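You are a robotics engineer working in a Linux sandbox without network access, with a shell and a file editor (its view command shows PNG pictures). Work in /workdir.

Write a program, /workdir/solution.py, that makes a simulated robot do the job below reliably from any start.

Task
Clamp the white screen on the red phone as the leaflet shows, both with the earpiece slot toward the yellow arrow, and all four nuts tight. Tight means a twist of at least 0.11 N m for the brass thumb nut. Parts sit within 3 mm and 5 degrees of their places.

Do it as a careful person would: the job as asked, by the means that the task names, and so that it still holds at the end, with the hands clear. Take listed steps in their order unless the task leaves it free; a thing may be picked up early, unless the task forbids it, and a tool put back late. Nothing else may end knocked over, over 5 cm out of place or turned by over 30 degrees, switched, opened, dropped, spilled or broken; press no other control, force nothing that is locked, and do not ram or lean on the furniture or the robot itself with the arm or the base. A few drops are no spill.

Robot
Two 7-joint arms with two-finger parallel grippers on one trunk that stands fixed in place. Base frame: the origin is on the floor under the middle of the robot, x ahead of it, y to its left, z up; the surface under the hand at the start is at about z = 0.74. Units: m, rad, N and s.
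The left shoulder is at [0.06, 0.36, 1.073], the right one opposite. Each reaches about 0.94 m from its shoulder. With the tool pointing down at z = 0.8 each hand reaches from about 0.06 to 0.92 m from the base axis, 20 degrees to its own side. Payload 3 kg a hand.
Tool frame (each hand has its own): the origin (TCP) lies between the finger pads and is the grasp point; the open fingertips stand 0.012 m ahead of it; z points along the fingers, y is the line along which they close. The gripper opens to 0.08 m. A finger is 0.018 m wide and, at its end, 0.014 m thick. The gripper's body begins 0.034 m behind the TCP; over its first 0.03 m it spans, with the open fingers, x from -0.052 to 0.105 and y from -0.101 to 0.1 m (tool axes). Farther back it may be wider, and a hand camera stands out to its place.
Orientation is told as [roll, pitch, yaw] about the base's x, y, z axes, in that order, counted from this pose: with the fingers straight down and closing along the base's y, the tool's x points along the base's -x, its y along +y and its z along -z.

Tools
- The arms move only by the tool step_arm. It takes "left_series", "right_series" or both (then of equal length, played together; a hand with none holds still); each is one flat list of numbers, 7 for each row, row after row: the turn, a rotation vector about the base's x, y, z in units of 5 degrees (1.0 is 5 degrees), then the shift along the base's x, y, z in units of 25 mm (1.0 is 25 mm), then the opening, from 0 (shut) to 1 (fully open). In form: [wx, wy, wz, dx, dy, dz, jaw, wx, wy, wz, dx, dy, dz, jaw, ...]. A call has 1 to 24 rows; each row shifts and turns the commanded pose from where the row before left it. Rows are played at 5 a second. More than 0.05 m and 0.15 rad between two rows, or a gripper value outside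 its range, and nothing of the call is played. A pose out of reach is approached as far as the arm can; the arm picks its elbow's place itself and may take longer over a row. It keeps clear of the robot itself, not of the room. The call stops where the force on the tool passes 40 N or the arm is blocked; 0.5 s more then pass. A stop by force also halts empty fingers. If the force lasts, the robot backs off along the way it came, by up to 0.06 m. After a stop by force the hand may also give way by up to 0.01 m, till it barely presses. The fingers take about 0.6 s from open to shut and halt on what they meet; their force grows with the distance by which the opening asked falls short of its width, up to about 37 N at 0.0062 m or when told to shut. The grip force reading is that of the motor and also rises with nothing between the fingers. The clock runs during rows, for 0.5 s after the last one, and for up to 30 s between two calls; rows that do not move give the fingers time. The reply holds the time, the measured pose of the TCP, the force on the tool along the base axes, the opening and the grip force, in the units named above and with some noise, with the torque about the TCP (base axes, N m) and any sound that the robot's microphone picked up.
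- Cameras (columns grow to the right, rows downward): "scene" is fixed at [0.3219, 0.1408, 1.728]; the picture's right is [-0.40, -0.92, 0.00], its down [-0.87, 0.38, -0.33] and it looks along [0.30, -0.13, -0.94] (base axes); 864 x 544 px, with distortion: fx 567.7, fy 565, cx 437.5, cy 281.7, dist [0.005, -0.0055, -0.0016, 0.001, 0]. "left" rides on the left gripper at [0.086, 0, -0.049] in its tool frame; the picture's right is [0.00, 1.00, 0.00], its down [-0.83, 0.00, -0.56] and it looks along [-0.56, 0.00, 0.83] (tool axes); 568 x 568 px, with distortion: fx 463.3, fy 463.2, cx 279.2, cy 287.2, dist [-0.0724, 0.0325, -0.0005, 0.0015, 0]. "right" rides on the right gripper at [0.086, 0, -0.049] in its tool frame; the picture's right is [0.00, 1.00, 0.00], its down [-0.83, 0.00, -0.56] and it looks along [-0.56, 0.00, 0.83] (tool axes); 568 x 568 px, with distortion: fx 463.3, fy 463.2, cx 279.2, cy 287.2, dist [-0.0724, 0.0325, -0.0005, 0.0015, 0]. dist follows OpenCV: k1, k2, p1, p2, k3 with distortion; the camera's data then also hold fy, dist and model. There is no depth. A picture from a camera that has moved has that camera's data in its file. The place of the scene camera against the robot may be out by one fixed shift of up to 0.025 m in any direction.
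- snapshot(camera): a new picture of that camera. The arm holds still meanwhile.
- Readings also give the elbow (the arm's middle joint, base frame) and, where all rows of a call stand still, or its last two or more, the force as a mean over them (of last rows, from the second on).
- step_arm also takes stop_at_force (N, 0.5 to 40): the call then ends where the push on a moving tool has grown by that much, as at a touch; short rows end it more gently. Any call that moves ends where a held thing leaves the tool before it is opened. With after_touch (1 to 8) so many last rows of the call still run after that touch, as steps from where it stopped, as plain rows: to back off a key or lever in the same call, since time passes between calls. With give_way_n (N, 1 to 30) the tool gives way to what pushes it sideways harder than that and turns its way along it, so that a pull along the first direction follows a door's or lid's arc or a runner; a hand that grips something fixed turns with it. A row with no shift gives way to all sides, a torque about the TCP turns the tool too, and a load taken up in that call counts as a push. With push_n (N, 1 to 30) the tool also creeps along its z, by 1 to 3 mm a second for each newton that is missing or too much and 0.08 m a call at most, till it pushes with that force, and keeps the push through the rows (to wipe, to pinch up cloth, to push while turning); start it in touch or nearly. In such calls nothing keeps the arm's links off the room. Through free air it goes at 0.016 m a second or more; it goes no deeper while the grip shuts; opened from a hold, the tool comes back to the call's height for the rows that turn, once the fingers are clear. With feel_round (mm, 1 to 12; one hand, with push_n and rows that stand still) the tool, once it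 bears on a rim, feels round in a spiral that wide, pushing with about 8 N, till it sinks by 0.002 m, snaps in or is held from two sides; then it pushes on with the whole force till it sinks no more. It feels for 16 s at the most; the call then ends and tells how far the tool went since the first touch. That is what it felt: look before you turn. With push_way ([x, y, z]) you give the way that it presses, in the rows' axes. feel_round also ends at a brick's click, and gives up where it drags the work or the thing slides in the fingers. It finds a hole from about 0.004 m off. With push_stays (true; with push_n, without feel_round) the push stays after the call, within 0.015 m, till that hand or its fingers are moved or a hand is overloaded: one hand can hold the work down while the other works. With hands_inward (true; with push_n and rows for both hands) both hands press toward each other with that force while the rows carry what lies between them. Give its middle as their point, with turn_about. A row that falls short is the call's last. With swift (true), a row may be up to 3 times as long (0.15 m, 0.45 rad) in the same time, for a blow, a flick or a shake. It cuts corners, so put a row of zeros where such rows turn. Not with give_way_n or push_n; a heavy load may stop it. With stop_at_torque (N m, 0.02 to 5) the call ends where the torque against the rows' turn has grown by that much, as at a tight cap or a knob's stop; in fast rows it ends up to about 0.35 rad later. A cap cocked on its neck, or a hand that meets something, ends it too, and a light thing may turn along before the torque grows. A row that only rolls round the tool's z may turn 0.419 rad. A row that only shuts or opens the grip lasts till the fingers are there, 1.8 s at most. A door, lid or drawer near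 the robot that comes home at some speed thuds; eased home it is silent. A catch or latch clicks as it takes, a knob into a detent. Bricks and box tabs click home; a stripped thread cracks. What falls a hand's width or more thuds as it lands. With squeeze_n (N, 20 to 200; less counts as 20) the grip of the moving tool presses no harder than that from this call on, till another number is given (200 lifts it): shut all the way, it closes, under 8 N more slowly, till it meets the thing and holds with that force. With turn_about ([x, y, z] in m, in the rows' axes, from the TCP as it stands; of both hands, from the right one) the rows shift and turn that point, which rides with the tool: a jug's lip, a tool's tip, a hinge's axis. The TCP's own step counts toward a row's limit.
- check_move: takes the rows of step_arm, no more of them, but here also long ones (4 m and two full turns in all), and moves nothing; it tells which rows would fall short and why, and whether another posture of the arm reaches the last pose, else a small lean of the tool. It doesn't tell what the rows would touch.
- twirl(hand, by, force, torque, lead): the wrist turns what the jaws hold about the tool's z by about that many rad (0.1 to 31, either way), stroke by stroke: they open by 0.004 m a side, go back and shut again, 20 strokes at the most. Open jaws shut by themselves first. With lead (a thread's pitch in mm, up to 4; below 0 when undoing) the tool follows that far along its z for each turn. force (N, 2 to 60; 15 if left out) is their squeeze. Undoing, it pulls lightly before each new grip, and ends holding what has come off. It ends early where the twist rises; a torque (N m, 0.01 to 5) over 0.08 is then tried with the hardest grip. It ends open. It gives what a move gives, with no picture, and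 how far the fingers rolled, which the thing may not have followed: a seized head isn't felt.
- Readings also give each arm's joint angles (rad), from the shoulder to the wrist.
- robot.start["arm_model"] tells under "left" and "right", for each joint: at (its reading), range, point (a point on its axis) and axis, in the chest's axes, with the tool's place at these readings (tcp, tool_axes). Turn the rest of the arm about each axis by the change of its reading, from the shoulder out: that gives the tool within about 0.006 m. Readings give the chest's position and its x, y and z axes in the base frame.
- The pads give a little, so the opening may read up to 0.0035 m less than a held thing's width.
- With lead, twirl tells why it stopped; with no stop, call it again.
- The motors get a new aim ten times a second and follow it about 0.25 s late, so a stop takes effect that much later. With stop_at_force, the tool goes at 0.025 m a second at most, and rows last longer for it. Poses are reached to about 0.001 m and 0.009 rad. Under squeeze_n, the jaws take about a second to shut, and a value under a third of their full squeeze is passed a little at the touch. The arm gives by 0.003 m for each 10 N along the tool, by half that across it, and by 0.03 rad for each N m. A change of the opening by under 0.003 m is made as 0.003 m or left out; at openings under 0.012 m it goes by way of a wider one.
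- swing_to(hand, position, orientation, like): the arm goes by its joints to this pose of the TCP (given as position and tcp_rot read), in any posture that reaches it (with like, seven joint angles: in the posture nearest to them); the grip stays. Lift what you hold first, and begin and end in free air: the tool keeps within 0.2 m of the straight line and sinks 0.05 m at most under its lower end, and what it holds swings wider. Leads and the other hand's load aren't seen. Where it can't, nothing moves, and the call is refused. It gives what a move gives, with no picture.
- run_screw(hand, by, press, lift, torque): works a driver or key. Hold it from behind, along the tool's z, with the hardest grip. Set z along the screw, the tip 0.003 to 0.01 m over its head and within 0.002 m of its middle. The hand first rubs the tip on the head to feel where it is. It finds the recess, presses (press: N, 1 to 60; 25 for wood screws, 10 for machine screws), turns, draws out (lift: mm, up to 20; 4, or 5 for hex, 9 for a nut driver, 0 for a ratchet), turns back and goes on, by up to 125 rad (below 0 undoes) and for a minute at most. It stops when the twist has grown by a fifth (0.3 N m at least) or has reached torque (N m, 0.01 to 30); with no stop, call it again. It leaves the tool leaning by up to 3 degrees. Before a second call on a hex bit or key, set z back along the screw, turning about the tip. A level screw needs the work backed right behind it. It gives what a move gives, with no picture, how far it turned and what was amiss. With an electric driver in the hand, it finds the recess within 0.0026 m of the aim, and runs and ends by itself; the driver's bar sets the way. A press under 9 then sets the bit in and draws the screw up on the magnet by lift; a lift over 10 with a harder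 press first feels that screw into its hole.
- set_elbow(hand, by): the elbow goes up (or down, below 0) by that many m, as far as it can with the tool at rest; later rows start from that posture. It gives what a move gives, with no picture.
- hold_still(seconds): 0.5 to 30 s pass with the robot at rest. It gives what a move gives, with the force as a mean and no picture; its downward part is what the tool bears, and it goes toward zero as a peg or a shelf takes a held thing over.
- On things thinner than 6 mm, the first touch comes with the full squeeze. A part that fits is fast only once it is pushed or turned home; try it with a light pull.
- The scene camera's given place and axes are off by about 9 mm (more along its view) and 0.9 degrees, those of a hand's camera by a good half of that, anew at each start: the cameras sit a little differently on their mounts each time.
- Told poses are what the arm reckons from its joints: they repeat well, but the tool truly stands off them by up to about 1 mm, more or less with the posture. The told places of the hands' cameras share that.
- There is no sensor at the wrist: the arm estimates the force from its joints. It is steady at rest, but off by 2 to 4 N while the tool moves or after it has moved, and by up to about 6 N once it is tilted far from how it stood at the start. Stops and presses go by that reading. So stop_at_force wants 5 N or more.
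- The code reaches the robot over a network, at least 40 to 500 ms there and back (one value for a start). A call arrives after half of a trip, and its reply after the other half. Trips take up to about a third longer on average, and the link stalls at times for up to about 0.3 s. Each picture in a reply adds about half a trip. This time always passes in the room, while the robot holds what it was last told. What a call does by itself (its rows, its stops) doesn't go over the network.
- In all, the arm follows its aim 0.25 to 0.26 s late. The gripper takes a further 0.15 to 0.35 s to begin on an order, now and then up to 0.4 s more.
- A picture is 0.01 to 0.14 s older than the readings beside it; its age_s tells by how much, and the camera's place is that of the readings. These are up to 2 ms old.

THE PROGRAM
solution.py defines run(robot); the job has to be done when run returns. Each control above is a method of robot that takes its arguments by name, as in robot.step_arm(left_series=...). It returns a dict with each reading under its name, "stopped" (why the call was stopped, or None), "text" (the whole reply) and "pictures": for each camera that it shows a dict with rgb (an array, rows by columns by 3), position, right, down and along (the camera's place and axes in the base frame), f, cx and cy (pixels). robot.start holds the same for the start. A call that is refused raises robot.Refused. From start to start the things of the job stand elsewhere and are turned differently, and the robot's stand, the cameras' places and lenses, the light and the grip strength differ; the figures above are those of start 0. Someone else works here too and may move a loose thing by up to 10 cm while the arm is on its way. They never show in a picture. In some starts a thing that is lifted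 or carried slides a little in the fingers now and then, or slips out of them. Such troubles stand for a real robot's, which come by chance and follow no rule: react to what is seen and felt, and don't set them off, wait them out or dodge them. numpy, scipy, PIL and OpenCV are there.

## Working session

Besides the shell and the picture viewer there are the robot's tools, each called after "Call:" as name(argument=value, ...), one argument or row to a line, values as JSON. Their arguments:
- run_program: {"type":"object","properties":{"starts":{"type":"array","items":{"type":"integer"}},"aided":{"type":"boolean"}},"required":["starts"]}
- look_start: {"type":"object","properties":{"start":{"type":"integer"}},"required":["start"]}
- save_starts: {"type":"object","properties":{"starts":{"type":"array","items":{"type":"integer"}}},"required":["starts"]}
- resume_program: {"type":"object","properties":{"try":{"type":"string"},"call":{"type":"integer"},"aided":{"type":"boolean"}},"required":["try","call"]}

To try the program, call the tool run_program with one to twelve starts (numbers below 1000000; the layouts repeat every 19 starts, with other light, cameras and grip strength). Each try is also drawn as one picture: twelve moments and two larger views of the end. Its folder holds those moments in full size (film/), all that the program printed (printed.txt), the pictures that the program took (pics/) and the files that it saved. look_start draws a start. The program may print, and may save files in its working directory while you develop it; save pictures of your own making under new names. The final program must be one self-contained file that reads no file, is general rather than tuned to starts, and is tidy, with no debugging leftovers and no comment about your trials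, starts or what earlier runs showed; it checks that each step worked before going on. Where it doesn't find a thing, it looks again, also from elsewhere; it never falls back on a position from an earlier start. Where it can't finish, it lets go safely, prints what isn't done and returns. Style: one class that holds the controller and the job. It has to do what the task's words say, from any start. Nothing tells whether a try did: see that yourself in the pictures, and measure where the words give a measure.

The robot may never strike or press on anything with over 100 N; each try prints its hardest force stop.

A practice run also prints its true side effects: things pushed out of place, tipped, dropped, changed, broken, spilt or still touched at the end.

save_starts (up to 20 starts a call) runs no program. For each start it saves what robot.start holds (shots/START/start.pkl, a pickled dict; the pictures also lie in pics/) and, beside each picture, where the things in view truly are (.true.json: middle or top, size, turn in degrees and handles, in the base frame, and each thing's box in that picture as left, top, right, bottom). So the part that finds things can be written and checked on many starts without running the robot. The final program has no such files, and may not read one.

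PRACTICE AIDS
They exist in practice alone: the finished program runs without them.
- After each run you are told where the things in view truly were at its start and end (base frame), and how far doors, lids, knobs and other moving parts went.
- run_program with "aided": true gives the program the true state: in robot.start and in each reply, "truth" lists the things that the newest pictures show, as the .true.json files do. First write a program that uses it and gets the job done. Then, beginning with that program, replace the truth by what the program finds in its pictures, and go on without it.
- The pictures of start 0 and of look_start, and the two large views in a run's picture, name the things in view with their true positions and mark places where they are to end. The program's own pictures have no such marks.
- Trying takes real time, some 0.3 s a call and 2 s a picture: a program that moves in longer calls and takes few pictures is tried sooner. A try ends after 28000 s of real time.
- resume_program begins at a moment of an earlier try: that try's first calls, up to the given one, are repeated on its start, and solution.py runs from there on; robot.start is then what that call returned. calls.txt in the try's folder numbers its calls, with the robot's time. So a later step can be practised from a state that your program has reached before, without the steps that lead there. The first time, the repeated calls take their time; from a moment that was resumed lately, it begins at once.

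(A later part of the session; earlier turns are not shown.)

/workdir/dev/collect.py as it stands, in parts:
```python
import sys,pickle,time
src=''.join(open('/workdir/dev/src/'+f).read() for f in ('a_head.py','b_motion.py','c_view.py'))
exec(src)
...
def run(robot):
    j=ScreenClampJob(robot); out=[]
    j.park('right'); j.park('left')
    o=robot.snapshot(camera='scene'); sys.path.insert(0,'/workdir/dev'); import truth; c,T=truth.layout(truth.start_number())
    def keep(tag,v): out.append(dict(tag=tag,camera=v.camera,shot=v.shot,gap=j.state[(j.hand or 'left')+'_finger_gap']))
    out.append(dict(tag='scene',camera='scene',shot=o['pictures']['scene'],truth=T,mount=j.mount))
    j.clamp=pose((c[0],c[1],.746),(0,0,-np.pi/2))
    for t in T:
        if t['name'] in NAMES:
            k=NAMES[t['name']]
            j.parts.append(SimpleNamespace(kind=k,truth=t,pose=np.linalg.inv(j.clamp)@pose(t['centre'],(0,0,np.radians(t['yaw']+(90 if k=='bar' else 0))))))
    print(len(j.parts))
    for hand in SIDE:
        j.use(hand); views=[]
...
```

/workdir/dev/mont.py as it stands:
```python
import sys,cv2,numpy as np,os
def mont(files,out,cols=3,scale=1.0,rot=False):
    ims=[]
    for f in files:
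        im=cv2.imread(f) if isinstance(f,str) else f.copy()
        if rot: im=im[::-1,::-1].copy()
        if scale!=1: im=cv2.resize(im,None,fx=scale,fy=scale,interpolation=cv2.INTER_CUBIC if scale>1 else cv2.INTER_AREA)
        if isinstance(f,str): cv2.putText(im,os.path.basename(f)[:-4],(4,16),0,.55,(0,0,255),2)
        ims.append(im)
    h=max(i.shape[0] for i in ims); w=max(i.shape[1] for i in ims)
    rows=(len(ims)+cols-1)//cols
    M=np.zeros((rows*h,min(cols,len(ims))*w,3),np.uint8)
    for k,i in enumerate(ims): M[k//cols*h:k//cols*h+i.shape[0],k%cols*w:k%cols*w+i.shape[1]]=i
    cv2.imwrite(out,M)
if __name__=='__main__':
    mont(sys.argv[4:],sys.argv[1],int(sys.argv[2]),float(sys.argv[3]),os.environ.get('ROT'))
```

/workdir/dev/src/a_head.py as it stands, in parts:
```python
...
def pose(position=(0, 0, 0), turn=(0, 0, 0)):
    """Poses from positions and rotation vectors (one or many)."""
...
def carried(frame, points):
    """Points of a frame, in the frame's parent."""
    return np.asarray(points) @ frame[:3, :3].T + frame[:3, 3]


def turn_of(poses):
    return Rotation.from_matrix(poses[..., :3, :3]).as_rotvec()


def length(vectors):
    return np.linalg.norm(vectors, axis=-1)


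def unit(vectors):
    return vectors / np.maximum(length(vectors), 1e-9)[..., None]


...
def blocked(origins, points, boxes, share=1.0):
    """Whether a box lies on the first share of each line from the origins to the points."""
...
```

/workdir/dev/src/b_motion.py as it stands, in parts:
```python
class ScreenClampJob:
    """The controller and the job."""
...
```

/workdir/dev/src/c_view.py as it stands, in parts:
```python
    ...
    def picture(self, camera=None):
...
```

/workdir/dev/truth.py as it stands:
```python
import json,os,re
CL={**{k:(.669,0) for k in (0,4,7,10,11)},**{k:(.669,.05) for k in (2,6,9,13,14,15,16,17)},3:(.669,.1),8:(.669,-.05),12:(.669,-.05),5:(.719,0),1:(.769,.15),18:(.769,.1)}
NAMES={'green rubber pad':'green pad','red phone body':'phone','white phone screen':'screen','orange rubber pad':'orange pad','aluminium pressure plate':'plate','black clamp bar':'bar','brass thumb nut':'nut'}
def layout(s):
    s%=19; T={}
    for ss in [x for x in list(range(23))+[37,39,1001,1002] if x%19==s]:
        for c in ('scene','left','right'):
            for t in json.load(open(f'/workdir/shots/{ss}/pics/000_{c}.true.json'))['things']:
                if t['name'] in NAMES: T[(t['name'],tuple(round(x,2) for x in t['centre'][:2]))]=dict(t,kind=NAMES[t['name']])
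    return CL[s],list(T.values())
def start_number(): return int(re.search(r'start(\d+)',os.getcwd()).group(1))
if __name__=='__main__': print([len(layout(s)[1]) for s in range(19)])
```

Call:
run_program(
  starts=[1,2,4,13],
  aided=true,
)

```text
start 1: the program ran to its end; ended at 129 s after 73 calls; force stops 0; side effects: none; picture: runs/011_start1/film.png
truly, at the start (base frame, m): green rubber pad middle [0.759, 0.355, 0.756], turned -90.0 degrees; red phone body middle [0.659, -0.055, 0.758], turned -90.0 degrees; white phone screen middle [0.659, 0.355, 0.756], turned -90.0 degrees; orange rubber pad middle [0.759, -0.055, 0.756], turned -90.0 degrees; aluminium pressure plate middle [0.859, 0.355, 0.758], turned -90.0 degrees; black clamp bar middle [0.873, -0.077, 0.75], turned 175.0 degrees; black clamp bar middle [0.818, -0.178, 0.75], turned 177.0 degrees; brass thumb nut middle [0.615, 0.105, 0.753], turned 0.0 degrees; brass thumb nut middle [0.863, 0.107, 0.753], turned 28.0 degrees; brass thumb nut middle [0.683, 0.232, 0.753], turned 41.0 degrees; brass thumb nut middle [0.58, -0.004, 0.751], turned 95.0 degrees; red lead middle [0.452, -0.612, 0.742]; blue lead middle [0.453, -0.496, 0.742]; red slim plug middle [0.557, -0.586, 0.744], turned -90.0 degrees; blue wide plug middle [0.558, -0.522, 0.744], turned -90.0 degrees; red wide plug middle [0.558, -0.638, 0.744], turned -90.0 degrees
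truly, at the end (base frame, m): green rubber pad middle [0.759, 0.355, 0.756], turned -90.0 degrees; red phone body middle [0.659, -0.055, 0.758], turned -90.0 degrees; white phone screen middle [0.659, 0.355, 0.756], turned -90.0 degrees; orange rubber pad middle [0.759, -0.055, 0.756], turned -90.0 degrees; aluminium pressure plate middle [0.859, 0.355, 0.758], turned -90.0 degrees; black clamp bar middle [0.873, -0.077, 0.75], turned 175.0 degrees; black clamp bar middle [0.818, -0.178, 0.75], turned 177.0 degrees; brass thumb nut middle [0.615, 0.105, 0.753], turned 0.0 degrees; brass thumb nut middle [0.863, 0.107, 0.753], turned 28.0 degrees; brass thumb nut middle [0.683, 0.232, 0.753], turned 41.0 degrees; brass thumb nut middle [0.58, -0.004, 0.751], turned 95.0 degrees; red lead middle [0.452, -0.612, 0.742]; blue lead middle [0.453, -0.496, 0.742]; red slim plug middle [0.557, -0.586, 0.744], turned -90.0 degrees; red wide plug middle [0.558, -0.638, 0.744], turned -90.0 degrees; blue wide plug middle [0.558, -0.522, 0.744], turned -90.0 degrees
11
left [0.  0.1 0. ] left [ 0.   0.1 -1.1] left [ 0.   0.1 -2.1] left [0.  0.1 3.1] left [ 0.  -0.4 -1.8] right [-0.  -0.2  0. ] right [ 0.  -0.1  0.8] right [-0.  -0.4  1.3] right [-0.  -0.4  0.3] right [ 0.  -0.4 -0.3] t 128.6 1.459013675

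start 2: the program ran to its end; ended at 117 s after 73 calls; force stops 0; side effects: none; picture: runs/011_start2/film.png
truly, at the start (base frame, m): green rubber pad middle [0.659, 0.255, 0.756], turned -90.0 degrees; red phone body middle [0.559, -0.155, 0.758], turned -90.0 degrees; white phone screen middle [0.559, 0.255, 0.756], turned -90.0 degrees; orange rubber pad middle [0.659, -0.155, 0.756], turned -90.0 degrees; aluminium pressure plate middle [0.759, 0.255, 0.758], turned -90.0 degrees; black clamp bar middle [0.684, -0.274, 0.75], turned -90.0 degrees; black clamp bar middle [0.489, -0.224, 0.748], turned 12.0 degrees; brass thumb nut middle [0.773, 0.093, 0.753], turned 6.0 degrees; brass thumb nut middle [0.486, 0.042, 0.75], turned 80.0 degrees; brass thumb nut middle [0.556, 0.087, 0.753], turned -108.0 degrees; brass thumb nut middle [0.79, -0.236, 0.754], turned -140.0 degrees; blue screen clamp middle [0.669, 0.05, 0.777], turned -90.0 degrees; grey work board middle [0.759, 0.05, 0.747], turned -90.0 degrees; leaflet middle [0.918, 0.05, 0.879], turned -90.0 degrees; black barrel plug middle [0.458, -0.454, 0.745], turned -90.0 degrees
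truly, at the end (base frame, m): green rubber pad middle [0.659, 0.255, 0.756], turned -90.0 degrees; red phone body middle [0.559, -0.155, 0.758], turned -90.0 degrees; white phone screen middle [0.559, 0.255, 0.756], turned -90.0 degrees; orange rubber pad middle [0.659, -0.155, 0.756], turned -90.0 degrees; aluminium pressure plate middle [0.759, 0.255, 0.758], turned -90.0 degrees; black clamp bar middle [0.684, -0.274, 0.75], turned -90.0 degrees; black clamp bar middle [0.489, -0.224, 0.748], turned 12.0 degrees; brass thumb nut middle [0.773, 0.093, 0.753], turned 6.0 degrees; brass thumb nut middle [0.486, 0.042, 0.75], turned 80.0 degrees; brass thumb nut middle [0.556, 0.087, 0.753], turned -108.0 degrees; brass thumb nut middle [0.79, -0.236, 0.754], turned -140.0 degrees; blue wide plug middle [0.458, -0.622, 0.744], turned -90.0 degrees; blue slim plug middle [0.457, -0.57, 0.744], turned -90.0 degrees; blue lead middle [0.353, -0.596, 0.742]; red slim plug middle [0.457, -0.686, 0.744], turned -90.0 degrees; black barrel plug middle [0.458, -0.506, 0.745], turned -90.0 degrees
11
left [0.  0.1 0. ] left [ 0.   0.1 -1.1] left [ 0.   0.1 -2.1] left [ 0.   0.1 -3.1] left [ 0.  -0.4 -2.1] right [0.  0.1 0. ] right [0.  0.1 1. ] right [0.  0.1 2.1] right [ 0.   0.1 -3.1] right [-0.  -0.4  2.1] t 117.0 1.409054147

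start 4: the program ran to its end; ended at 130 s after 72 calls; force stops 0; side effects: none; picture: runs/011_start4/film.png
truly, at the start (base frame, m): green rubber pad middle [0.659, 0.205, 0.756], turned -90.0 degrees; red phone body middle [0.559, -0.205, 0.758], turned -90.0 degrees; white phone screen middle [0.559, 0.205, 0.756], turned -90.0 degrees; orange rubber pad middle [0.659, -0.205, 0.756], turned -90.0 degrees; aluminium pressure plate middle [0.759, 0.205, 0.758], turned -90.0 degrees; black clamp bar middle [0.781, -0.074, 0.75], turned 168.0 degrees; black clamp bar middle [0.811, -0.31, 0.75], turned -144.0 degrees; brass thumb nut middle [0.416, -0.05, 0.747], turned 88.0 degrees; brass thumb nut middle [0.768, 0.045, 0.753], turned -105.0 degrees; brass thumb nut middle [0.593, 0.118, 0.753], turned -169.0 degrees; brass thumb nut middle [0.492, -0.124, 0.75], turned 145.0 degrees; blue screen clamp middle [0.669, 0.0, 0.777], turned -90.0 degrees; grey work board middle [0.759, 0.0, 0.747], turned -90.0 degrees
truly, at the end (base frame, m): green rubber pad middle [0.659, 0.205, 0.756], turned -90.0 degrees; red phone body middle [0.559, -0.205, 0.758], turned -90.0 degrees; white phone screen middle [0.559, 0.205, 0.756], turned -90.0 degrees; orange rubber pad middle [0.659, -0.205, 0.756], turned -90.0 degrees; aluminium pressure plate middle [0.759, 0.205, 0.758], turned -90.0 degrees; black clamp bar middle [0.781, -0.074, 0.75], turned 168.0 degrees; black clamp bar middle [0.811, -0.31, 0.75], turned -144.0 degrees; brass thumb nut middle [0.416, -0.05, 0.747], turned 88.0 degrees; brass thumb nut middle [0.768, 0.045, 0.753], turned -105.0 degrees; brass thumb nut middle [0.593, 0.118, 0.753], turned -169.0 degrees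; brass thumb nut middle [0.492, -0.124, 0.75], turned 145.0 degrees; blue slim plug middle [0.457, -0.62, 0.744], turned -90.0 degrees; black barrel plug middle [0.458, -0.556, 0.745], turned -90.0 degrees; blue wide plug middle [0.458, -0.672, 0.744], turned -90.0 degrees; blue lead middle [0.353, -0.646, 0.742]; black barrel plug middle [0.458, -0.504, 0.745], turned -90.0 degrees
11
left [ 0.   0.1 -0. ] left [-0.   0.1 -1.1] left [-0.   0.1 -2.1] left [ 0.   0.1 -3.1] left [ 0.  -0.4 -2.1] right [0.  0.1 0. ] right [0.  0.1 1.1] right [-0.   0.1  2.1] right [0.  0.1 3.1] right [ 0.  -0.4  2.1] t 130.1 1.437070447

start 13: the program ran to its end; ended at 111 s after 73 calls; force stops 0; side effects: none; picture: runs/011_start13/film.png
truly, at the start (base frame, m): green rubber pad middle [0.659, 0.255, 0.756], turned -90.0 degrees; red phone body middle [0.559, -0.155, 0.758], turned -90.0 degrees; white phone screen middle [0.559, 0.255, 0.756], turned -90.0 degrees; orange rubber pad middle [0.659, -0.155, 0.756], turned -90.0 degrees; aluminium pressure plate middle [0.759, 0.255, 0.758], turned -90.0 degrees; black clamp bar middle [0.723, -0.116, 0.75], turned -177.0 degrees; black clamp bar middle [0.489, -0.234, 0.748], turned 178.0 degrees; brass thumb nut middle [0.768, 0.158, 0.753], turned -66.0 degrees; brass thumb nut middle [0.451, 0.148, 0.747], turned 26.0 degrees; brass thumb nut middle [0.569, 0.039, 0.753], turned 11.0 degrees; brass thumb nut middle [0.769, -0.236, 0.753], turned 47.0 degrees; blue screen clamp middle [0.669, 0.05, 0.777], turned -90.0 degrees; black lead middle [0.352, -0.48, 0.742]; grey work board middle [0.759, 0.05, 0.747], turned -90.0 degrees; blue slim plug middle [0.457, -0.57, 0.744], turned -90.0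 degrees
truly, at the end (base frame, m): green rubber pad middle [0.659, 0.255, 0.756], turned -90.0 degrees; red phone body middle [0.559, -0.155, 0.758], turned -90.0 degrees; white phone screen middle [0.559, 0.255, 0.756], turned -90.0 degrees; orange rubber pad middle [0.659, -0.155, 0.756], turned -90.0 degrees; aluminium pressure plate middle [0.759, 0.255, 0.758], turned -90.0 degrees; black clamp bar middle [0.723, -0.116, 0.75], turned -177.0 degrees; black clamp bar middle [0.489, -0.234, 0.748], turned 178.0 degrees; brass thumb nut middle [0.768, 0.158, 0.753], turned -66.0 degrees; brass thumb nut middle [0.451, 0.148, 0.747], turned 26.0 degrees; brass thumb nut middle [0.569, 0.039, 0.753], turned 11.0 degrees; brass thumb nut middle [0.769, -0.236, 0.753], turned 47.0 degrees; blue wide plug middle [0.458, -0.622, 0.744], turned -90.0 degrees; blue slim plug middle [0.457, -0.57, 0.744], turned -90.0 degrees; blue lead middle [0.352, -0.596, 0.742]; red slim plug middle [0.457, -0.686, 0.744], turned -90.0 degrees; black barrel plug middle [0.458, -0.506, 0.745], turned -90.0 degrees
11
left [0.  0.1 0. ] left [ 0.   0.1 -1. ] left [-0.   0.1 -2.1] left [-0.   0.1  3.1] left [ 0.  -0.4 -2.1] right [-0.   0.1  0. ] right [0.  0.1 1.1] right [0.  0.1 2.1] right [ 0.   0.1 -3.1] right [ 0.  -0.4  2.1] t 111.4 1.413174578
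```

```bash
sed -n 25,48p /tmp/top.log; cd /workdir; python3 - <<'E'
import pickle,sys
sys.path.insert(0,'dev'); from mont import mont
D=pickle.load(open('runs/011_start1/data.pkl','rb'))
mont([d['shot']['rgb'][:,:,::-1].copy() for d in D[1:]],'dev/m1.png',8,.42)
E
```

```text
08:19:56
MiB Mem :   3984.7 total,   3284.0 free,    610.1 used,    309.2 buff/cache     
MiB Swap:      0.0 total,      0.0 free,      0.0 used.   3374.6 avail Mem 

  PID USER      PR  NI    VIRT    RES    SHR S  %CPU  %MEM     TIME+ COMMAND
 2110 agent     20   0  430652 119756  47836 S  19.8   2.9   0:00.71 python3.13
 2092 root      20   0       0      0      0 I   4.9   0.0   0:00.14 kworker/1+
 2107 agent     20   0   19508  15816   8776 S   4.9   0.4   0:00.18 python3.13
    1 root      10 -10   70516  17176  10076 S   0.0   0.4   0:11.97 process_a+
    2 root      20   0       0      0      0 S   0.0   0.0   0:00.00 kthreadd
    3 root      20   0       0      0      0 S   0.0   0.0   0:00.00 pool_work+
    4 root       0 -20       0      0      0 I   0.0   0.0   0:00.00 kworker/R+
08:20:16
MiB Mem :   3984.7 total,   3272.2 free,    631.0 used,    300.4 buff/cache     
MiB Swap:      0.0 total,      0.0 free,      0.0 used.   3353.7 avail Mem 

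  PID USER      PR  NI    VIRT    RES    SHR S  %CPU  %MEM     TIME+ COMMAND
 1529 root      20   0       0      0      0 I   4.9   0.0   0:02.13 kdamond.0
    1 root      10 -10   69520  16292  10076 S   0.0   0.4   0:12.21 process_a+
    2 root      20   0       0      0      0 S   0.0   0.0   0:00.00 kthreadd
    3 root      20   0       0      0      0 S   0.0   0.0   0:00.00 pool_work+
    4 root       0 -20       0      0      0 I   0.0   0.0   0:00.00 kworker/R+
    5 root       0 -20       0      0      0 I   0.0   0.0   0:00.00 kworker/R+
    6 root       0 -20       0      0      0 I   0.0   0.0   0:00.00 kworker/R+
```

View /workdir/dev/m1.png

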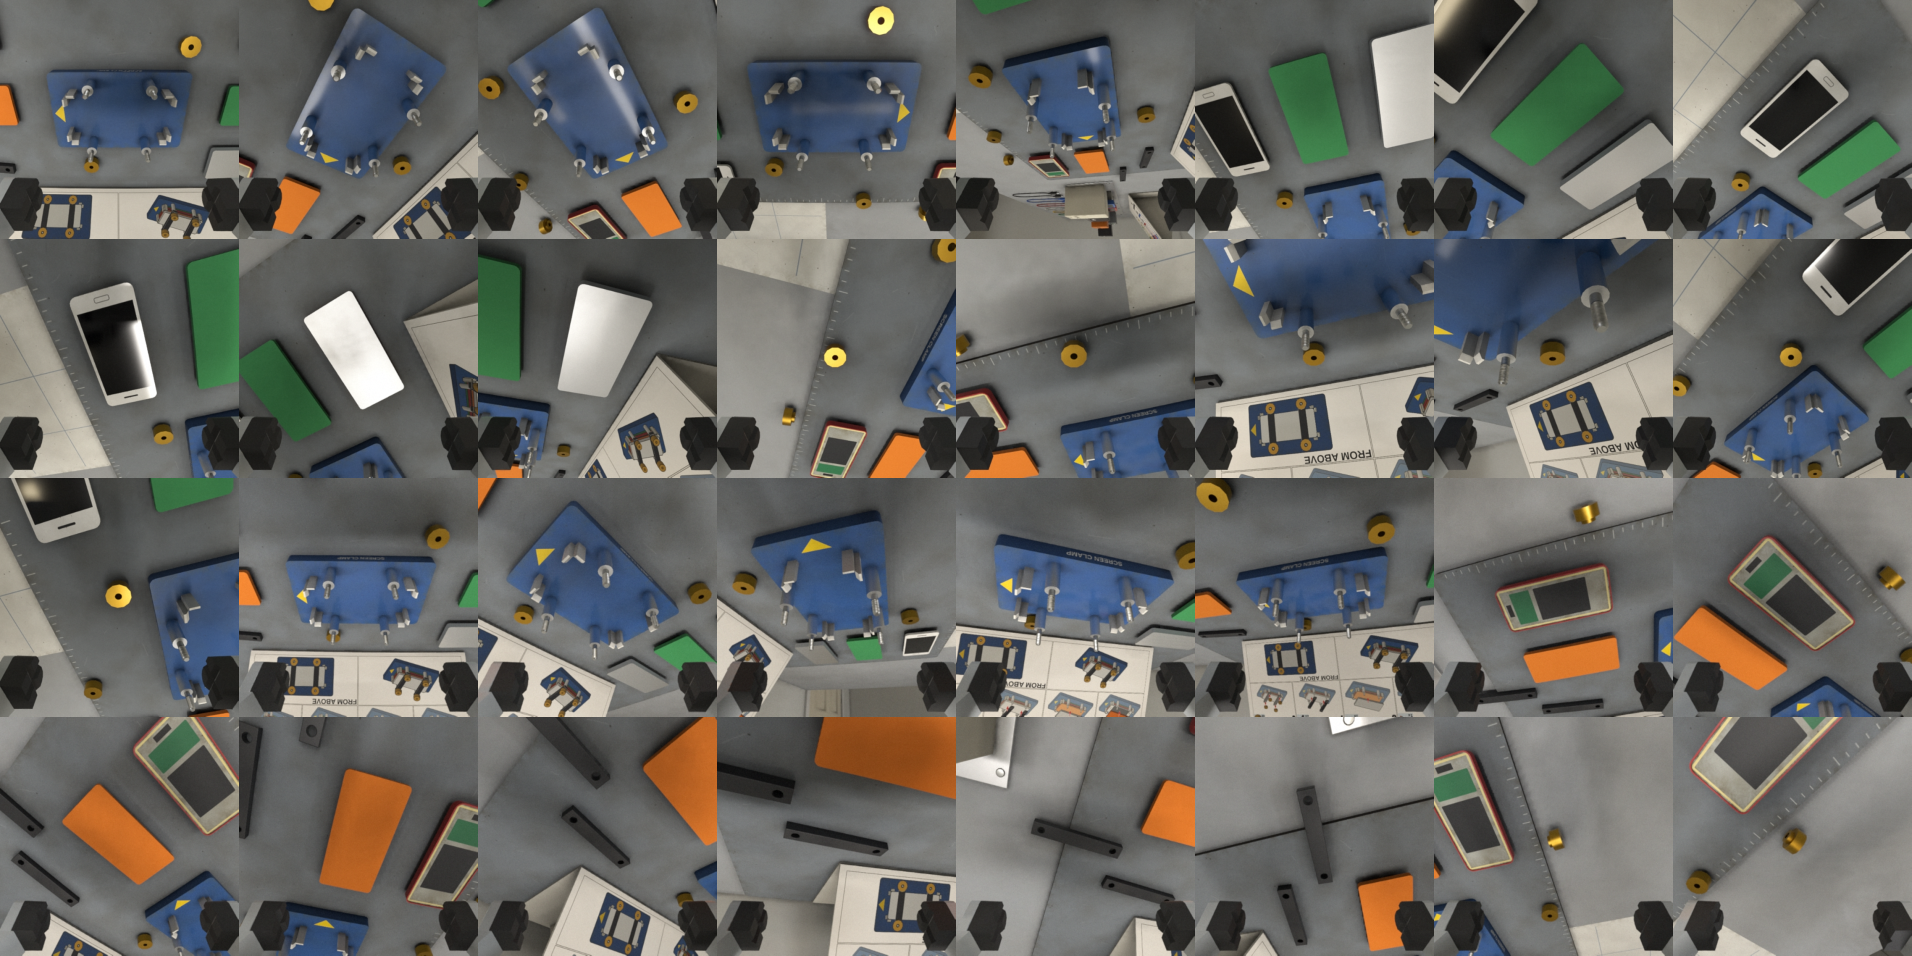

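```bash
cd /workdir/dev/src && cat > a2_shapes.py <<'E'
def outline(kind):
    """Points on a thing's edges, each with its tangent and the normals of its two faces."""
    rows = []
    half = np.array(SIZE[kind]) / 2

    def line(a, b, one=UP, two=UP, spacing=0.005):
        a, b = np.array(a, float), np.array(b, float)
        count = max(int(length(b - a) / spacing), 2)
        rows.extend((a + (b - a) * (i + 0.5) / count, unit(b - a), one, two) for i in range(count))

    def polygon(corners, z):
        for a, b in zip(corners, corners[1:] + corners[:1]):
            line((*a, z), (*b, z), spacing=0.004)

    def ring(centre, radius, face, count, wall=True):
        for angle in np.arange(count) * 2 * np.pi / count:
            out = np.array([np.cos(angle), np.sin(angle), 0])
            rows.append((centre + radius * out, np.cross(UP, out), face * UP, out if wall else face * UP))

    def wall(centre, radius, heights):
        for angle, z in product(np.arange(24) * np.pi / 12, heights):
            one, out, two = (np.array([np.cos(a), np.sin(a), 0]) for a in angle + np.array([-1, 0, 1]) * np.pi / 24)
            rows.append((centre + radius * out + z * UP, UP, one, two))

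    if kind == "nut":
        waist = COLLAR_HEIGHT - half[2]
        ring(half[2] * UP, half[0], 1, 24)
        ring(waist * UP, half[0], -1, 24)
        wall(0 * UP, half[0], np.linspace(waist + 0.002, half[2] - 0.002, 3))
        ring(-half[2] * UP, COLLAR_RADIUS, -1, 16)
        wall(0 * UP, COLLAR_RADIUS, (waist - 0.002,))
        for face in (1, -1):
            ring(face * half[2] * UP, 0.0032, face, 12, wall=False)
        return np.array(rows)

    middle = half[2] * UP if kind == "clamp" else 0 * UP
    rounded = 0.001 if kind == "bar" else 0.008
    axes = np.eye(3)
    for run, one, two in ((0, 1, 2), (1, 0, 2), (2, 0, 1))[:3 if kind == "bar" else 2]:
        for a, b in product((-1, 1), repeat=2):
            centre = middle + a * half[one] * axes[one] + b * half[two] * axes[two]
            way = (half[run] - rounded) * axes[run]
            line(centre - way, centre + way, a * axes[one], b * axes[two], 0.005 if run == 0 else 0.0025)
    if kind == "bar":
        for x, face in product((-0.042, 0.042), (1, -1)):
            ring(np.array([x, 0, face * half[2]]), 0.004, face, 12, wall=False)
    if kind == "clamp":
        polygon([(0.0738, 0.0137), (0.0738, -0.0137), (0.0868, 0.0)], 2 * half[2])
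        for x, y in STUDS:
            ring(np.array([x, y, SHOULDER_TOP]), 0.0065, 1, 16, wall=False)
    for x0, x1, y in MARKINGS.get(kind, ()):
        polygon([(x0, -y), (x1, -y), (x1, y), (x0, y)], half[2])
    return np.array(rows)


MARKINGS = {}
E
cat > d_fit.py <<'E'
    def pixels(self, view, points):
        eye, shot = self.eye(view), view.shot
        local = (points - eye[:3, 3]) @ eye[:3, :3]
        x, y = np.moveaxis(np.clip(local[..., :2] / np.maximum(local[..., 2:], 1e-3), -1.5, 1.5), -1, 0)
        k1, k2, p1, p2, k3 = shot.get("dist", np.zeros(5))
        r = x * x + y * y
        gain = 1 + r * (k1 + r * (k2 + r * k3))
        u = shot["f"] * (x * gain + 2 * p1 * x * y + p2 * (r + 2 * x * x)) + shot["cx"]
        v = shot.get("fy", shot["f"]) * (y * gain + p1 * (r + 2 * y * y) + 2 * p2 * x * y) + shot["cy"]
        return u.astype("f4"), v.astype("f4")

    def colours(self, view, points):
        """The picture's log colours at a grid of points; nan outside the picture."""
        return cv2.remap(view.image, *self.pixels(view, points), cv2.INTER_LINEAR, borderValue=(np.nan,) * 3)

    def edges(self, view, kind, place, reach, boxes):
        """For each visible edge point of a thing: how far off the picture shows an edge."""
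        eye = self.eye(view)[:3, 3]
        model = self.outlines[kind]
        local = carried(np.linalg.inv(place), eye)
        sight = unit(local - model[:, 0])
        one, two = dot(sight, model[:, 2]), dot(sight, model[:, 3])
        keep = np.maximum(one, two) > 0.02
        if kind == "nut":
            waist = COLLAR_HEIGHT - SIZE["nut"][2] / 2
            passes = model[:, 0] + sight * ((waist - model[:, 0, 2]) / np.maximum(sight[:, 2], 1e-3))[:, None]
            keep &= (model[:, 0, 2] > waist - 1e-4) | (length(passes[:, :2]) > SIZE["nut"][0] / 2 + 0.0005)
        crease = (np.minimum(one, two) > 0) & (dot(model[:, 2], model[:, 3]) < 0.5)
        points, tangents = carried(place, model[keep, 0]), model[keep, 1] @ place[:3, :3].T
        across = unit(np.cross(points - eye, tangents))
        pixel = length(points - eye) / view.shot["f"]
        span = int(reach / np.median(pixel)) + 3
        steps = np.arange(-span, span + 1)
        profile = self.colours(view, points[:, None] + (steps * pixel[:, None])[..., None] * across[:, None])
        slope = length(profile[:, 2:] - profile[:, :-2])
        seen = np.isfinite(slope[:, span - 3:span + 2]).all(1) & ~blocked(eye, points, view.fingers + boxes)
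        slope = np.nan_to_num(slope)
        before, here, after = slope[:, :-2], slope[:, 1:-1], slope[:, 2:]
        clear = (here >= before) * (here > after) * np.maximum(here - 0.02, 0) / (here + 0.08)
        best = np.argmax(clear * np.exp(-0.5 * (steps[2:-2] / (0.7 * span)) ** 2), 1)
        at = np.arange(len(best)), best
        fine = 0.5 * (after[at] - before[at]) / np.maximum(2 * here[at] - before[at] - after[at], 1e-6)
        found = SimpleNamespace(points=points, across=across, pixel=pixel, clear=clear[at],
                                offset=steps[2:-2][best] + np.clip(fine, -0.5, 0.5),
                                weight=np.where(crease[keep], 0.4, 1.0) * seen)
        return found

    def fit(self, kind, guess, views, leeway, reaches, boxes, lens_leeway=(1e-7,) * 6):
        """Draw a thing's outline onto the edges in the views; returns its pose and how well it fits.

        The leeway says how far it may turn about, and shift along, its own axes.
        With a lens leeway, the place of the views' camera is corrected as well.
        """
        place, camera = guess, views[0].camera
        stiffness = 1 / np.array([*leeway, *lens_leeway]) ** 2
        for reach in reaches:
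            found = [self.edges(view, kind, place, reach, boxes) for view in views]
            slopes = np.vstack([
                np.hstack([sign * np.hstack([np.cross(f.points - frame[:3, 3], f.across) @ frame[:3, :3],
                                             f.across @ frame[:3, :3]])
                           for sign, frame in ((1, place), (-1, self.eye(view)))]) / f.pixel[:, None]
                for f, view in zip(found, views)])
            offset = np.concatenate([f.offset for f in found])
            weight = np.concatenate([f.weight * f.clear for f in found])
            scale = max(0.3 * reach / np.median(found[0].pixel), 0.7)
            gone = np.linalg.inv(guess) @ place
            lens = self.lens[camera] if max(lens_leeway) > 1e-6 else np.eye(4)
            pull = stiffness * np.concatenate([turn_of(gone), gone[:3, 3], turn_of(lens), lens[:3, 3]])
            step = np.zeros(12)
            for widen in (3, 2, 1, 1):
                trust = weight / (1 + ((offset - slopes @ step) / (widen * scale)) ** 2) / (2 * scale) ** 2
                step = np.linalg.solve(slopes.T @ (slopes * trust[:, None]) + np.diag(stiffness),
                                       slopes.T @ (trust * offset) - pull)
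            place = place @ pose(step[3:6], step[:3])
            self.lens[camera] = self.lens[camera] @ pose(step[9:], step[6:9])
        return place, self.support(kind, place, views, boxes)

    def support(self, kind, place, views, boxes):
        """The share of a thing's outline that the views bear out."""
        found = [self.edges(view, kind, place, 0.0006, boxes) for view in views]
        borne = sum(np.sum(f.weight * f.clear * np.exp(-0.5 * (f.offset / (0.8 + 0.0003 / f.pixel)) ** 2))
                    for f in found)
        return borne / (sum(f.weight.sum() for f in found) + 10)

E
cat > ../off.py <<'E'
import pickle,sys,os,time
sys.path.insert(0,'/workdir/dev')
from mont import mont
import truth
def source():
    d='/workdir/dev/src/'
    return ''.join(open(d+f).read() for f in sorted(os.listdir(d),key=lambda f:f.replace('_','0')) if f.endswith('.py'))
exec(compile(source(),'job','exec'))
np.set_printoptions(precision=4,suppress=True,linewidth=170)
class Fake:
    def __init__(s): s.start=pickle.load(open('/workdir/shots/0/start.pkl','rb'))
    def snapshot(s,camera): return {'pictures':{camera:s.shot}}
def job():
    j=ScreenClampJob(Fake()); j.outlines={k:outline(k) for k in SIZE}; return j
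def view(j,d):
    j.robot.shot=d['shot']; j.state=dict(j.state); j.state[d['camera']+'_finger_gap']=d.get('gap',.08); return j.picture(d['camera'])
def draw(j,v,kind,T,boxes=[],half=None,im=None,col=(0,0,255),size=300):
    f=j.edges(v,kind,T,.001,boxes); u,w=j.pixels(v,f.points[f.weight>0])
    im=v.shot['rgb'][:,:,::-1].copy()
    cu,cw=(u.min()+u.max())/2,(w.min()+w.max())/2; half=half or max(np.ptp(u),np.ptp(w))/2+15
    s=size/2/half; M=np.array([[s,0,size/2-s*cu],[0,s,size/2-s*cw]])
    im=cv2.warpAffine(im,M,(size,size),flags=cv2.INTER_CUBIC)
    for a,b in zip(u,w): cv2.circle(im,(int(round((s*a+M[0,2])*8)),int(round((s*b+M[1,2])*8))),8,col,-1,cv2.LINE_AA,3)
    return im
def ortho(j,v,T,hx,hy,z,res):
    X,Y=np.meshgrid(np.arange(-hx,hx,res),np.arange(hy,-hy,-res))
    u,w=j.pixels(v,carried(T,np.stack([X,Y,0*X+z],-1)))
    return cv2.remap(v.shot['rgb'],u,w,cv2.INTER_CUBIC)[:,:,::-1].copy()
E
cat > ../t2.py <<'E'
exec(open('/workdir/dev/off.py').read())
ims=[];orth=[]
for s in (1,2,4,13):
    D=pickle.load(open(f'/workdir/runs/011_start{s}/data.pkl','rb')); j=job(); c,T=truth.layout(s)
    for h in SIDE:
        V=[view(j,d) for d in D if d['tag']==('clamp',h)]
        g=pose((c[0]+.003,c[1]-.003,.746),(0,0,-np.pi/2+.02)); t=time.time()
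        P,sup=j.fit('clamp',g,V,(.002,.002,.05,.01,.01,.002),(.014,.012,.009,.006,.004,.003,.002,.001,.001),[],(.02,)*3+(.008,)*3)
        print(s,h,P[:3,3],turn_of(P),round(sup,2),turn_of(j.lens[h]),j.lens[h][:3,3],round(time.time()-t,2))
        ims.append(draw(j,V[1],'clamp',P,size=450))
    for t in T:
        if t['kind'] in('phone','screen') and s in (2,13):
            V=[view(j,d) for d in D if d['tag']==(t['kind'],tuple(t['centre']))]
            P,sup=j.fit(t['kind'],pose(t['centre'],(0,0,-np.pi/2)),V,(.02,.02,.05,.01,.01,.002),(.004,.003,.002,.001,.001),[])
            print('  ',t['kind'],t['centre'],P[:3,3],turn_of(P),sup)
            orth.append(ortho(j,V[1],P,.07,.035,SIZE[t['kind']][2]/2,.0002))
mont(ims,'/workdir/dev/m1.png',4); mont(orth,'/workdir/dev/m2.png',2)
E
cd /workdir; python3 dev/t2.py
```

```text
1 left [0.7678 0.1501 0.7463] [-0.0022  0.001  -1.5699] 0.64 [ 0.0037  0.0024 -0.0015] [-0.0027  0.0064  0.0041] 0.06
1 right [0.7697 0.1514 0.7475] [ 0.0018  0.0024 -1.5727] 0.59 [ 0.0004  0.0066 -0.006 ] [-0.0041  0.0002 -0.0003] 0.07
2 left [0.6697 0.0508 0.7451] [ 0.0003 -0.     -1.5756] 0.66 [-0.0031  0.0003  0.005 ] [-0.0014 -0.0031 -0.0036] 0.06
2 right [0.6683 0.0496 0.746 ] [-0.0002  0.0004 -1.5693] 0.63 [ 0.0034 -0.0053 -0.0058] [ 0.0018 -0.0029  0.0075] 0.06
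   phone [0.559, -0.155, 0.758] [ 0.5586 -0.1547  0.7556] [ 0.0024 -0.0332 -1.5668] 0.5279524117437784
   screen [0.559, 0.255, 0.756] [0.5597 0.256  0.7548] [ 0.0052 -0.0005 -1.5747] 0.7723529106004847
4 left [ 0.6692 -0.0003  0.7456] [ 0.0009  0.     -1.5708] 0.61 [-0.003   0.0098  0.0086] [ 0.0011  0.0029 -0.0005] 0.06
4 right [0.6696 0.0008 0.7461] [ 0.0009 -0.0007 -1.5773] 0.63 [0.0087 0.0024 0.006 ] [0.0025 0.0008 0.0046] 0.06
13 left [0.669  0.0487 0.746 ] [ 0.0004 -0.0016 -1.5728] 0.68 [ 0.0019 -0.0005  0.001 ] [ 0.0018 -0.0042 -0.0047] 0.06
13 right [0.6691 0.0514 0.7458] [-0.     -0.0023 -1.5675] 0.66 [-0.0011  0.0034  0.0021] [-0.0019  0.0012  0.0043] 0.06
   phone [0.559, -0.155, 0.758] [ 0.5591 -0.1527  0.7536] [ 0.0032 -0.0039 -1.5695] 0.5854794983559292
   screen [0.559, 0.255, 0.756] [0.5589 0.2538 0.7556] [ 0.0039  0.0036 -1.5712] 0.7974766859773811
```

View /workdir/dev/m1.png

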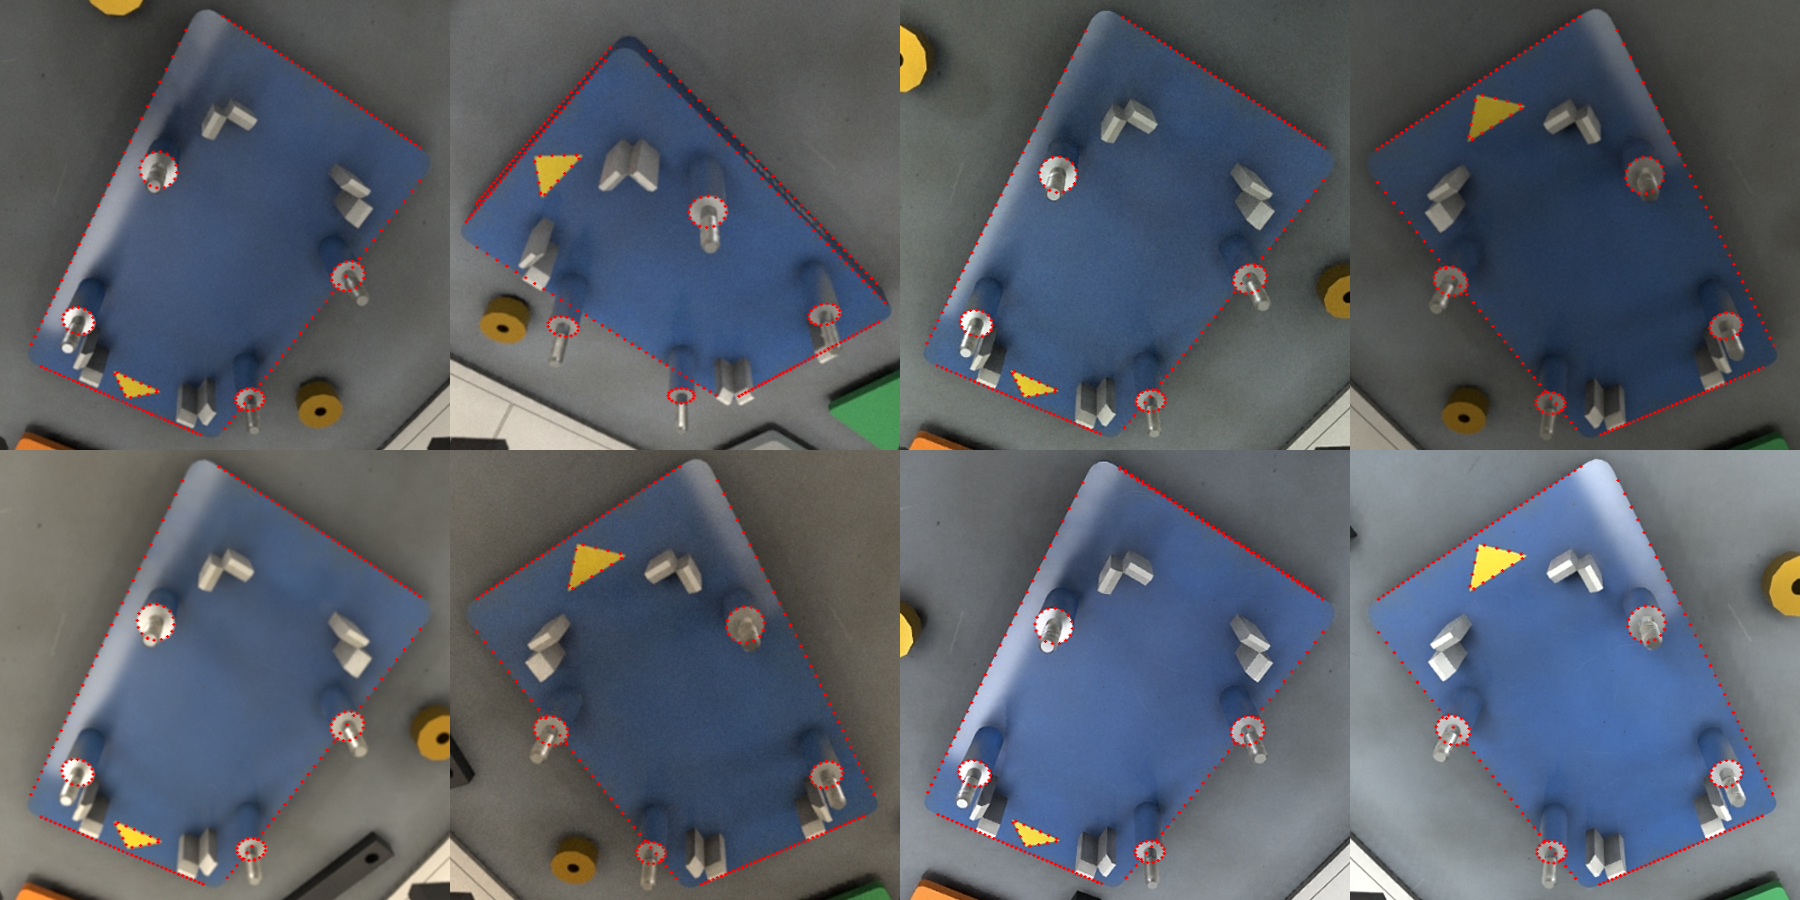

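View /workdir/dev/m2.png

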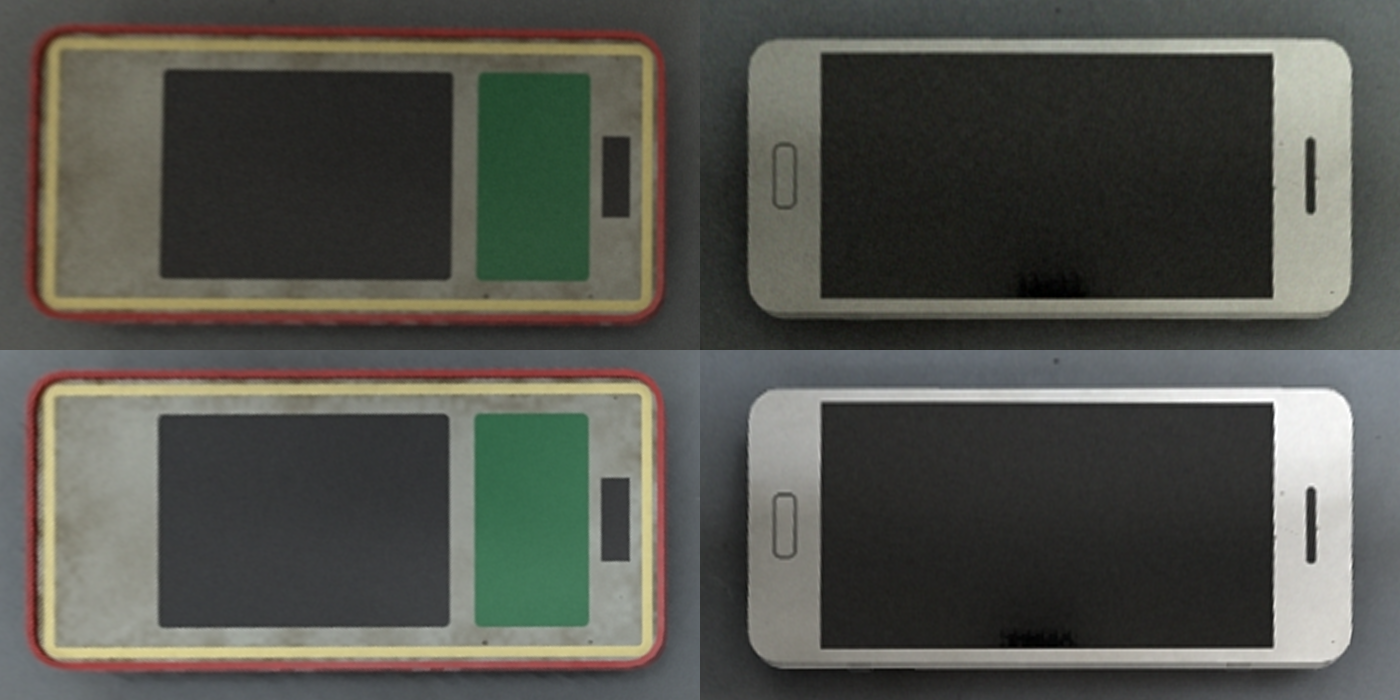

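```bash
cd /workdir; cat > dev/t3.py <<'E'
exec(open('/workdir/dev/off.py').read())
from scipy.signal import find_peaks
def peaks(im,ax,c,res,n0):
    p=np.log(im.astype(float)+25); p=p[c-10:c+10].mean(0) if ax==0 else p[:,c-10:c+10].mean(1)
    g=length(p[2:]-p[:-2]); k,_=find_peaks(g,height=.03,prominence=.02,distance=5); return np.round(((k+1)*res-n0)*1000,1)
orth=[]
for s in (2,4,13):
    D=pickle.load(open(f'/workdir/runs/011_start{s}/data.pkl','rb')); j=job(); c,T=truth.layout(s); E={}
    for h in SIDE:
        V=[view(j,d) for d in D if d['tag']==('clamp',h)]
        P,sup=j.fit('clamp',pose((c[0],c[1],.746),(0,0,-np.pi/2)),V,(.002,.002,.05,.01,.01,.002),(.014,.012,.009,.006,.004,.003,.002,.001,.001),[],(.02,)*3+(.008,)*3)
        E[h]=P@np.linalg.inv(pose((c[0],c[1],.746),(0,0,-np.pi/2)))
    for t in T:
        if t['kind'] in('phone','screen'):
            for v in [view(j,d) for d in D if d['tag']==(t['kind'],tuple(t['centre']))]:
                im=ortho(j,v,E[v.camera]@pose((*t['centre'][:2],.754),(0,0,-np.pi/2)),.07,.035,SIZE[t['kind']][2],.0001)
                print(s,t['kind'],'x',peaks(im,0,350,.0001,.07),'y',peaks(im,1,700,.0001,.035), peaks(im,1,1060,.0001,.035) if t['kind']=='phone' else '')
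E
python3 dev/t3.py
```

```text
2 phone x [-61.8 -60.6 -57.2 -36.8  -3.9  19.7  24.9  47.   49.7  54.   54.9  57.5  60.6  61.8  66.6] y [-31.1 -28.9 -26.6 -24.5 -20.5  -6.8  20.8  24.7  27.7  29.9] [-32.  -28.8 -26.6 -24.4 -20.6  20.9  24.7  27.8  28.5  29.5]
2 phone x [-61.  -60.  -58.9 -56.6 -36.3 -35.3 -20.5 -10.7  20.   25.1  47.1  49.7  50.3  52.2  55.   57.5  59.5  60.7  61.9  63.7  65.6] y [-28.9 -27.  -26.  -23.8 -19.9 -19.1   8.   21.2  25.1  27.3  29.4  30.2  31.1  32.3  34.5] [-28.6 -27.  -26.  -23.8 -20.    5.   21.3  25.1  27.2  28.1  29.3  30.2  31.5]
2 screen x [-68.2 -66.7 -64.8 -63.5 -61.1 -60.3 -59.1 -55.  -54.3 -50.8 -50.1 -45.1 -44.5 -43.9 -41.8 -41.1 -38.  -37.3 -36.4 -34.9 -33.6 -33.1 -32.2 -31.2 -29.3 -26.9 -25.9 -25.4
 -24.  -23.4 -19.8 -18.9 -17.  -15.7 -15.  -12.1  -9.9  -6.4  -5.   -4.2  -1.4  -0.4   0.9   2.3   3.6   9.6  12.   13.6  15.5  17.   18.7  22.2  23.   23.6  28.5  30.9
  31.7  35.1  36.7  38.   39.1  40.1  41.2  44.   45.   46.5  52.2  53.4  61.1  62.1] y [-27.7 -26.7 -23.5 -22.8 -21.3 -15.5 -14.4 -10.5   0.4   3.2   4.    4.7   5.4   6.5   7.1   9.2   9.9  11.   14.7  15.4  22.   23.9  24.6  25.3  28.7  29.5  30.6  33.1] 
2 screen x [-65.  -62.8 -61.4 -60.3 -59.6 -55.3 -54.6 -51.1 -50.5 -46.5 -45.5 -44.3 -43.5 -39.1 -36.5 -34.7 -33.8 -29.4 -28.7 -28.  -26.  -25.1 -23.5 -23.  -21.3 -20.1 -19.2 -18.7
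 -16.7 -16.2 -15.  -13.  -11.7 -11.2 -10.1  -2.3   0.2   0.7   3.6   4.4   4.9   8.2  11.2  12.5  13.2  13.9  17.5  20.9  21.8  25.5  26.1  28.1  28.6  32.8  35.8  36.7
  41.6  42.2  44.2  44.8  45.6  50.6  51.6  53.1  54.2  60.7  61.4] y [-27.5 -26.5 -25.6 -24.7 -23.3 -22.4 -21.9 -21.3 -16.5 -11.9  -9.6  -8.8   1.    4.4   7.7   9.6  11.7  12.4  14.   15.3  17.4  18.9  19.4  20.5  22.2  22.7  24.5  25.3
  26.4  28.5  29.8  30.6  31.6  33.6] 
4 phone x [-60.2 -58.9 -55.7 -35.5 -31.4  14.5  17.3  18.6  19.2  20.   21.   26.1  48.1  50.9  56.   58.6  60.7  61.7  63.   65.8] y [-32.1 -30.4 -28.3 -26.1 -22.2 -19.8 -17.2 -16.6 -16.  -10.9 -10.3  -1.1   6.7  10.5  11.4  19.   23.   26.   26.9  27.9] [-33.6 -30.4 -28.3 -26.1 -22.3 -16.5   4.9  19.1  23.   25.9  27.9  32.3]
4 phone x [-60.7 -59.8 -56.3 -53.7 -36.1 -29.5 -18.5 -10.8 -10.2  -7.2  -6.6   2.2   3.2  14.1  18.4  20.4  22.5  25.5  28.5  36.6  37.4  47.6  50.3  53.9  55.   55.6  58.   60.2
  61.2  62.5  64.8  66.4] y [-30.7 -28.9 -27.9 -25.8 -21.8 -21.  -19.1 -18.1 -12.9 -12.3 -11.7  -3.7  -2.3  -1.5   0.3   1.1   3.5  11.   13.4  15.8  16.6  19.5  23.4  25.5  26.3  28.5  29.4  30.5
  31.3] [-30.8 -29.5 -28.9 -27.9 -25.8 -21.9 -17.3 -16.5  -8.3  -1.8   7.    7.7  10.2  11.   11.6  13.2  19.5  23.4  25.5  26.4  28.4  29.5  31.2  32.1  34. ]
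4 screen x [-64.2 -61.8 -60.8 -55.4 -54.5 -51.2 -50.3 -45.2  44.5  52.   53.1  61.2] y [-27.9 -24.1  20.6  24.3  27.9  29. ] 
4 screen x [-64.6 -61.6 -60.7 -55.4 -54.7 -51.2 -50.5 -45.2 -42.3 -30.7  44.2  51.9  52.9  60.8] y [-27.7 -24.1   1.7  11.   24.7  27.9] 
13 phone x [-61.1 -60.2 -59.  -56.8 -36.6  19.1  19.9  24.9  47.1  49.6  50.3  54.3  55.   55.8  57.5  59.5  60.5  61.7] y [-28.3 -27.  -26.1 -24.  -20.2 -19.5  20.4  21.2  25.1  27.1  28.1  28.7  29.9] [-28.3 -27.1 -26.1 -24.1 -20.2  21.2  25.1  27.2  28.1  28.7  30. ]
13 phone x [-61.  -60.2 -58.8 -56.8 -36.5 -35.6  19.3  20.1  25.1  47.2  49.8  50.3  54.6  55.1  57.6  59.6  60.7  61.9] y [-28.5 -27.4 -26.8 -25.8 -23.8 -19.9 -19.2  20.9  21.6  25.4  27.4  28.4  29.6  30.2  31.1] [-28.4 -27.4 -26.9 -25.8 -23.7 -19.9  21.6  25.4  27.4  28.3  29.6  30.2  30.8]
13 screen x [-64.5 -61.4 -60.8 -60.2 -55.2 -54.6 -51.1 -50.4 -46.4 -45.4 -44.8 -40.7 -39.9 -35.7 -34.6  43.9  44.8  46.1  51.9  53.2  59.7  60.8  61.6] y [-27.8 -27.1 -25.  -24.  -23.3  -7.7  -3.7  10.2  16.   18.5  20.6  24.4  25.   25.8  27.2  28.1  28.9] 
13 screen x [-64.3 -61.2 -60.6 -59.8 -55.6 -54.9 -51.4 -50.8 -46.7 -45.7 -13.5 -11.7 -11.1   9.9  18.7  44.2  44.8  45.5  50.6  51.5  52.   53.1  60.6  61.3] y [-27.1 -26.3 -25.4 -24.  -23.   -4.8  18.5  20.8  22.2  23.1  24.1  24.8  25.6  27.8  28.4  29.   29.8  31.2  32.8] 
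```

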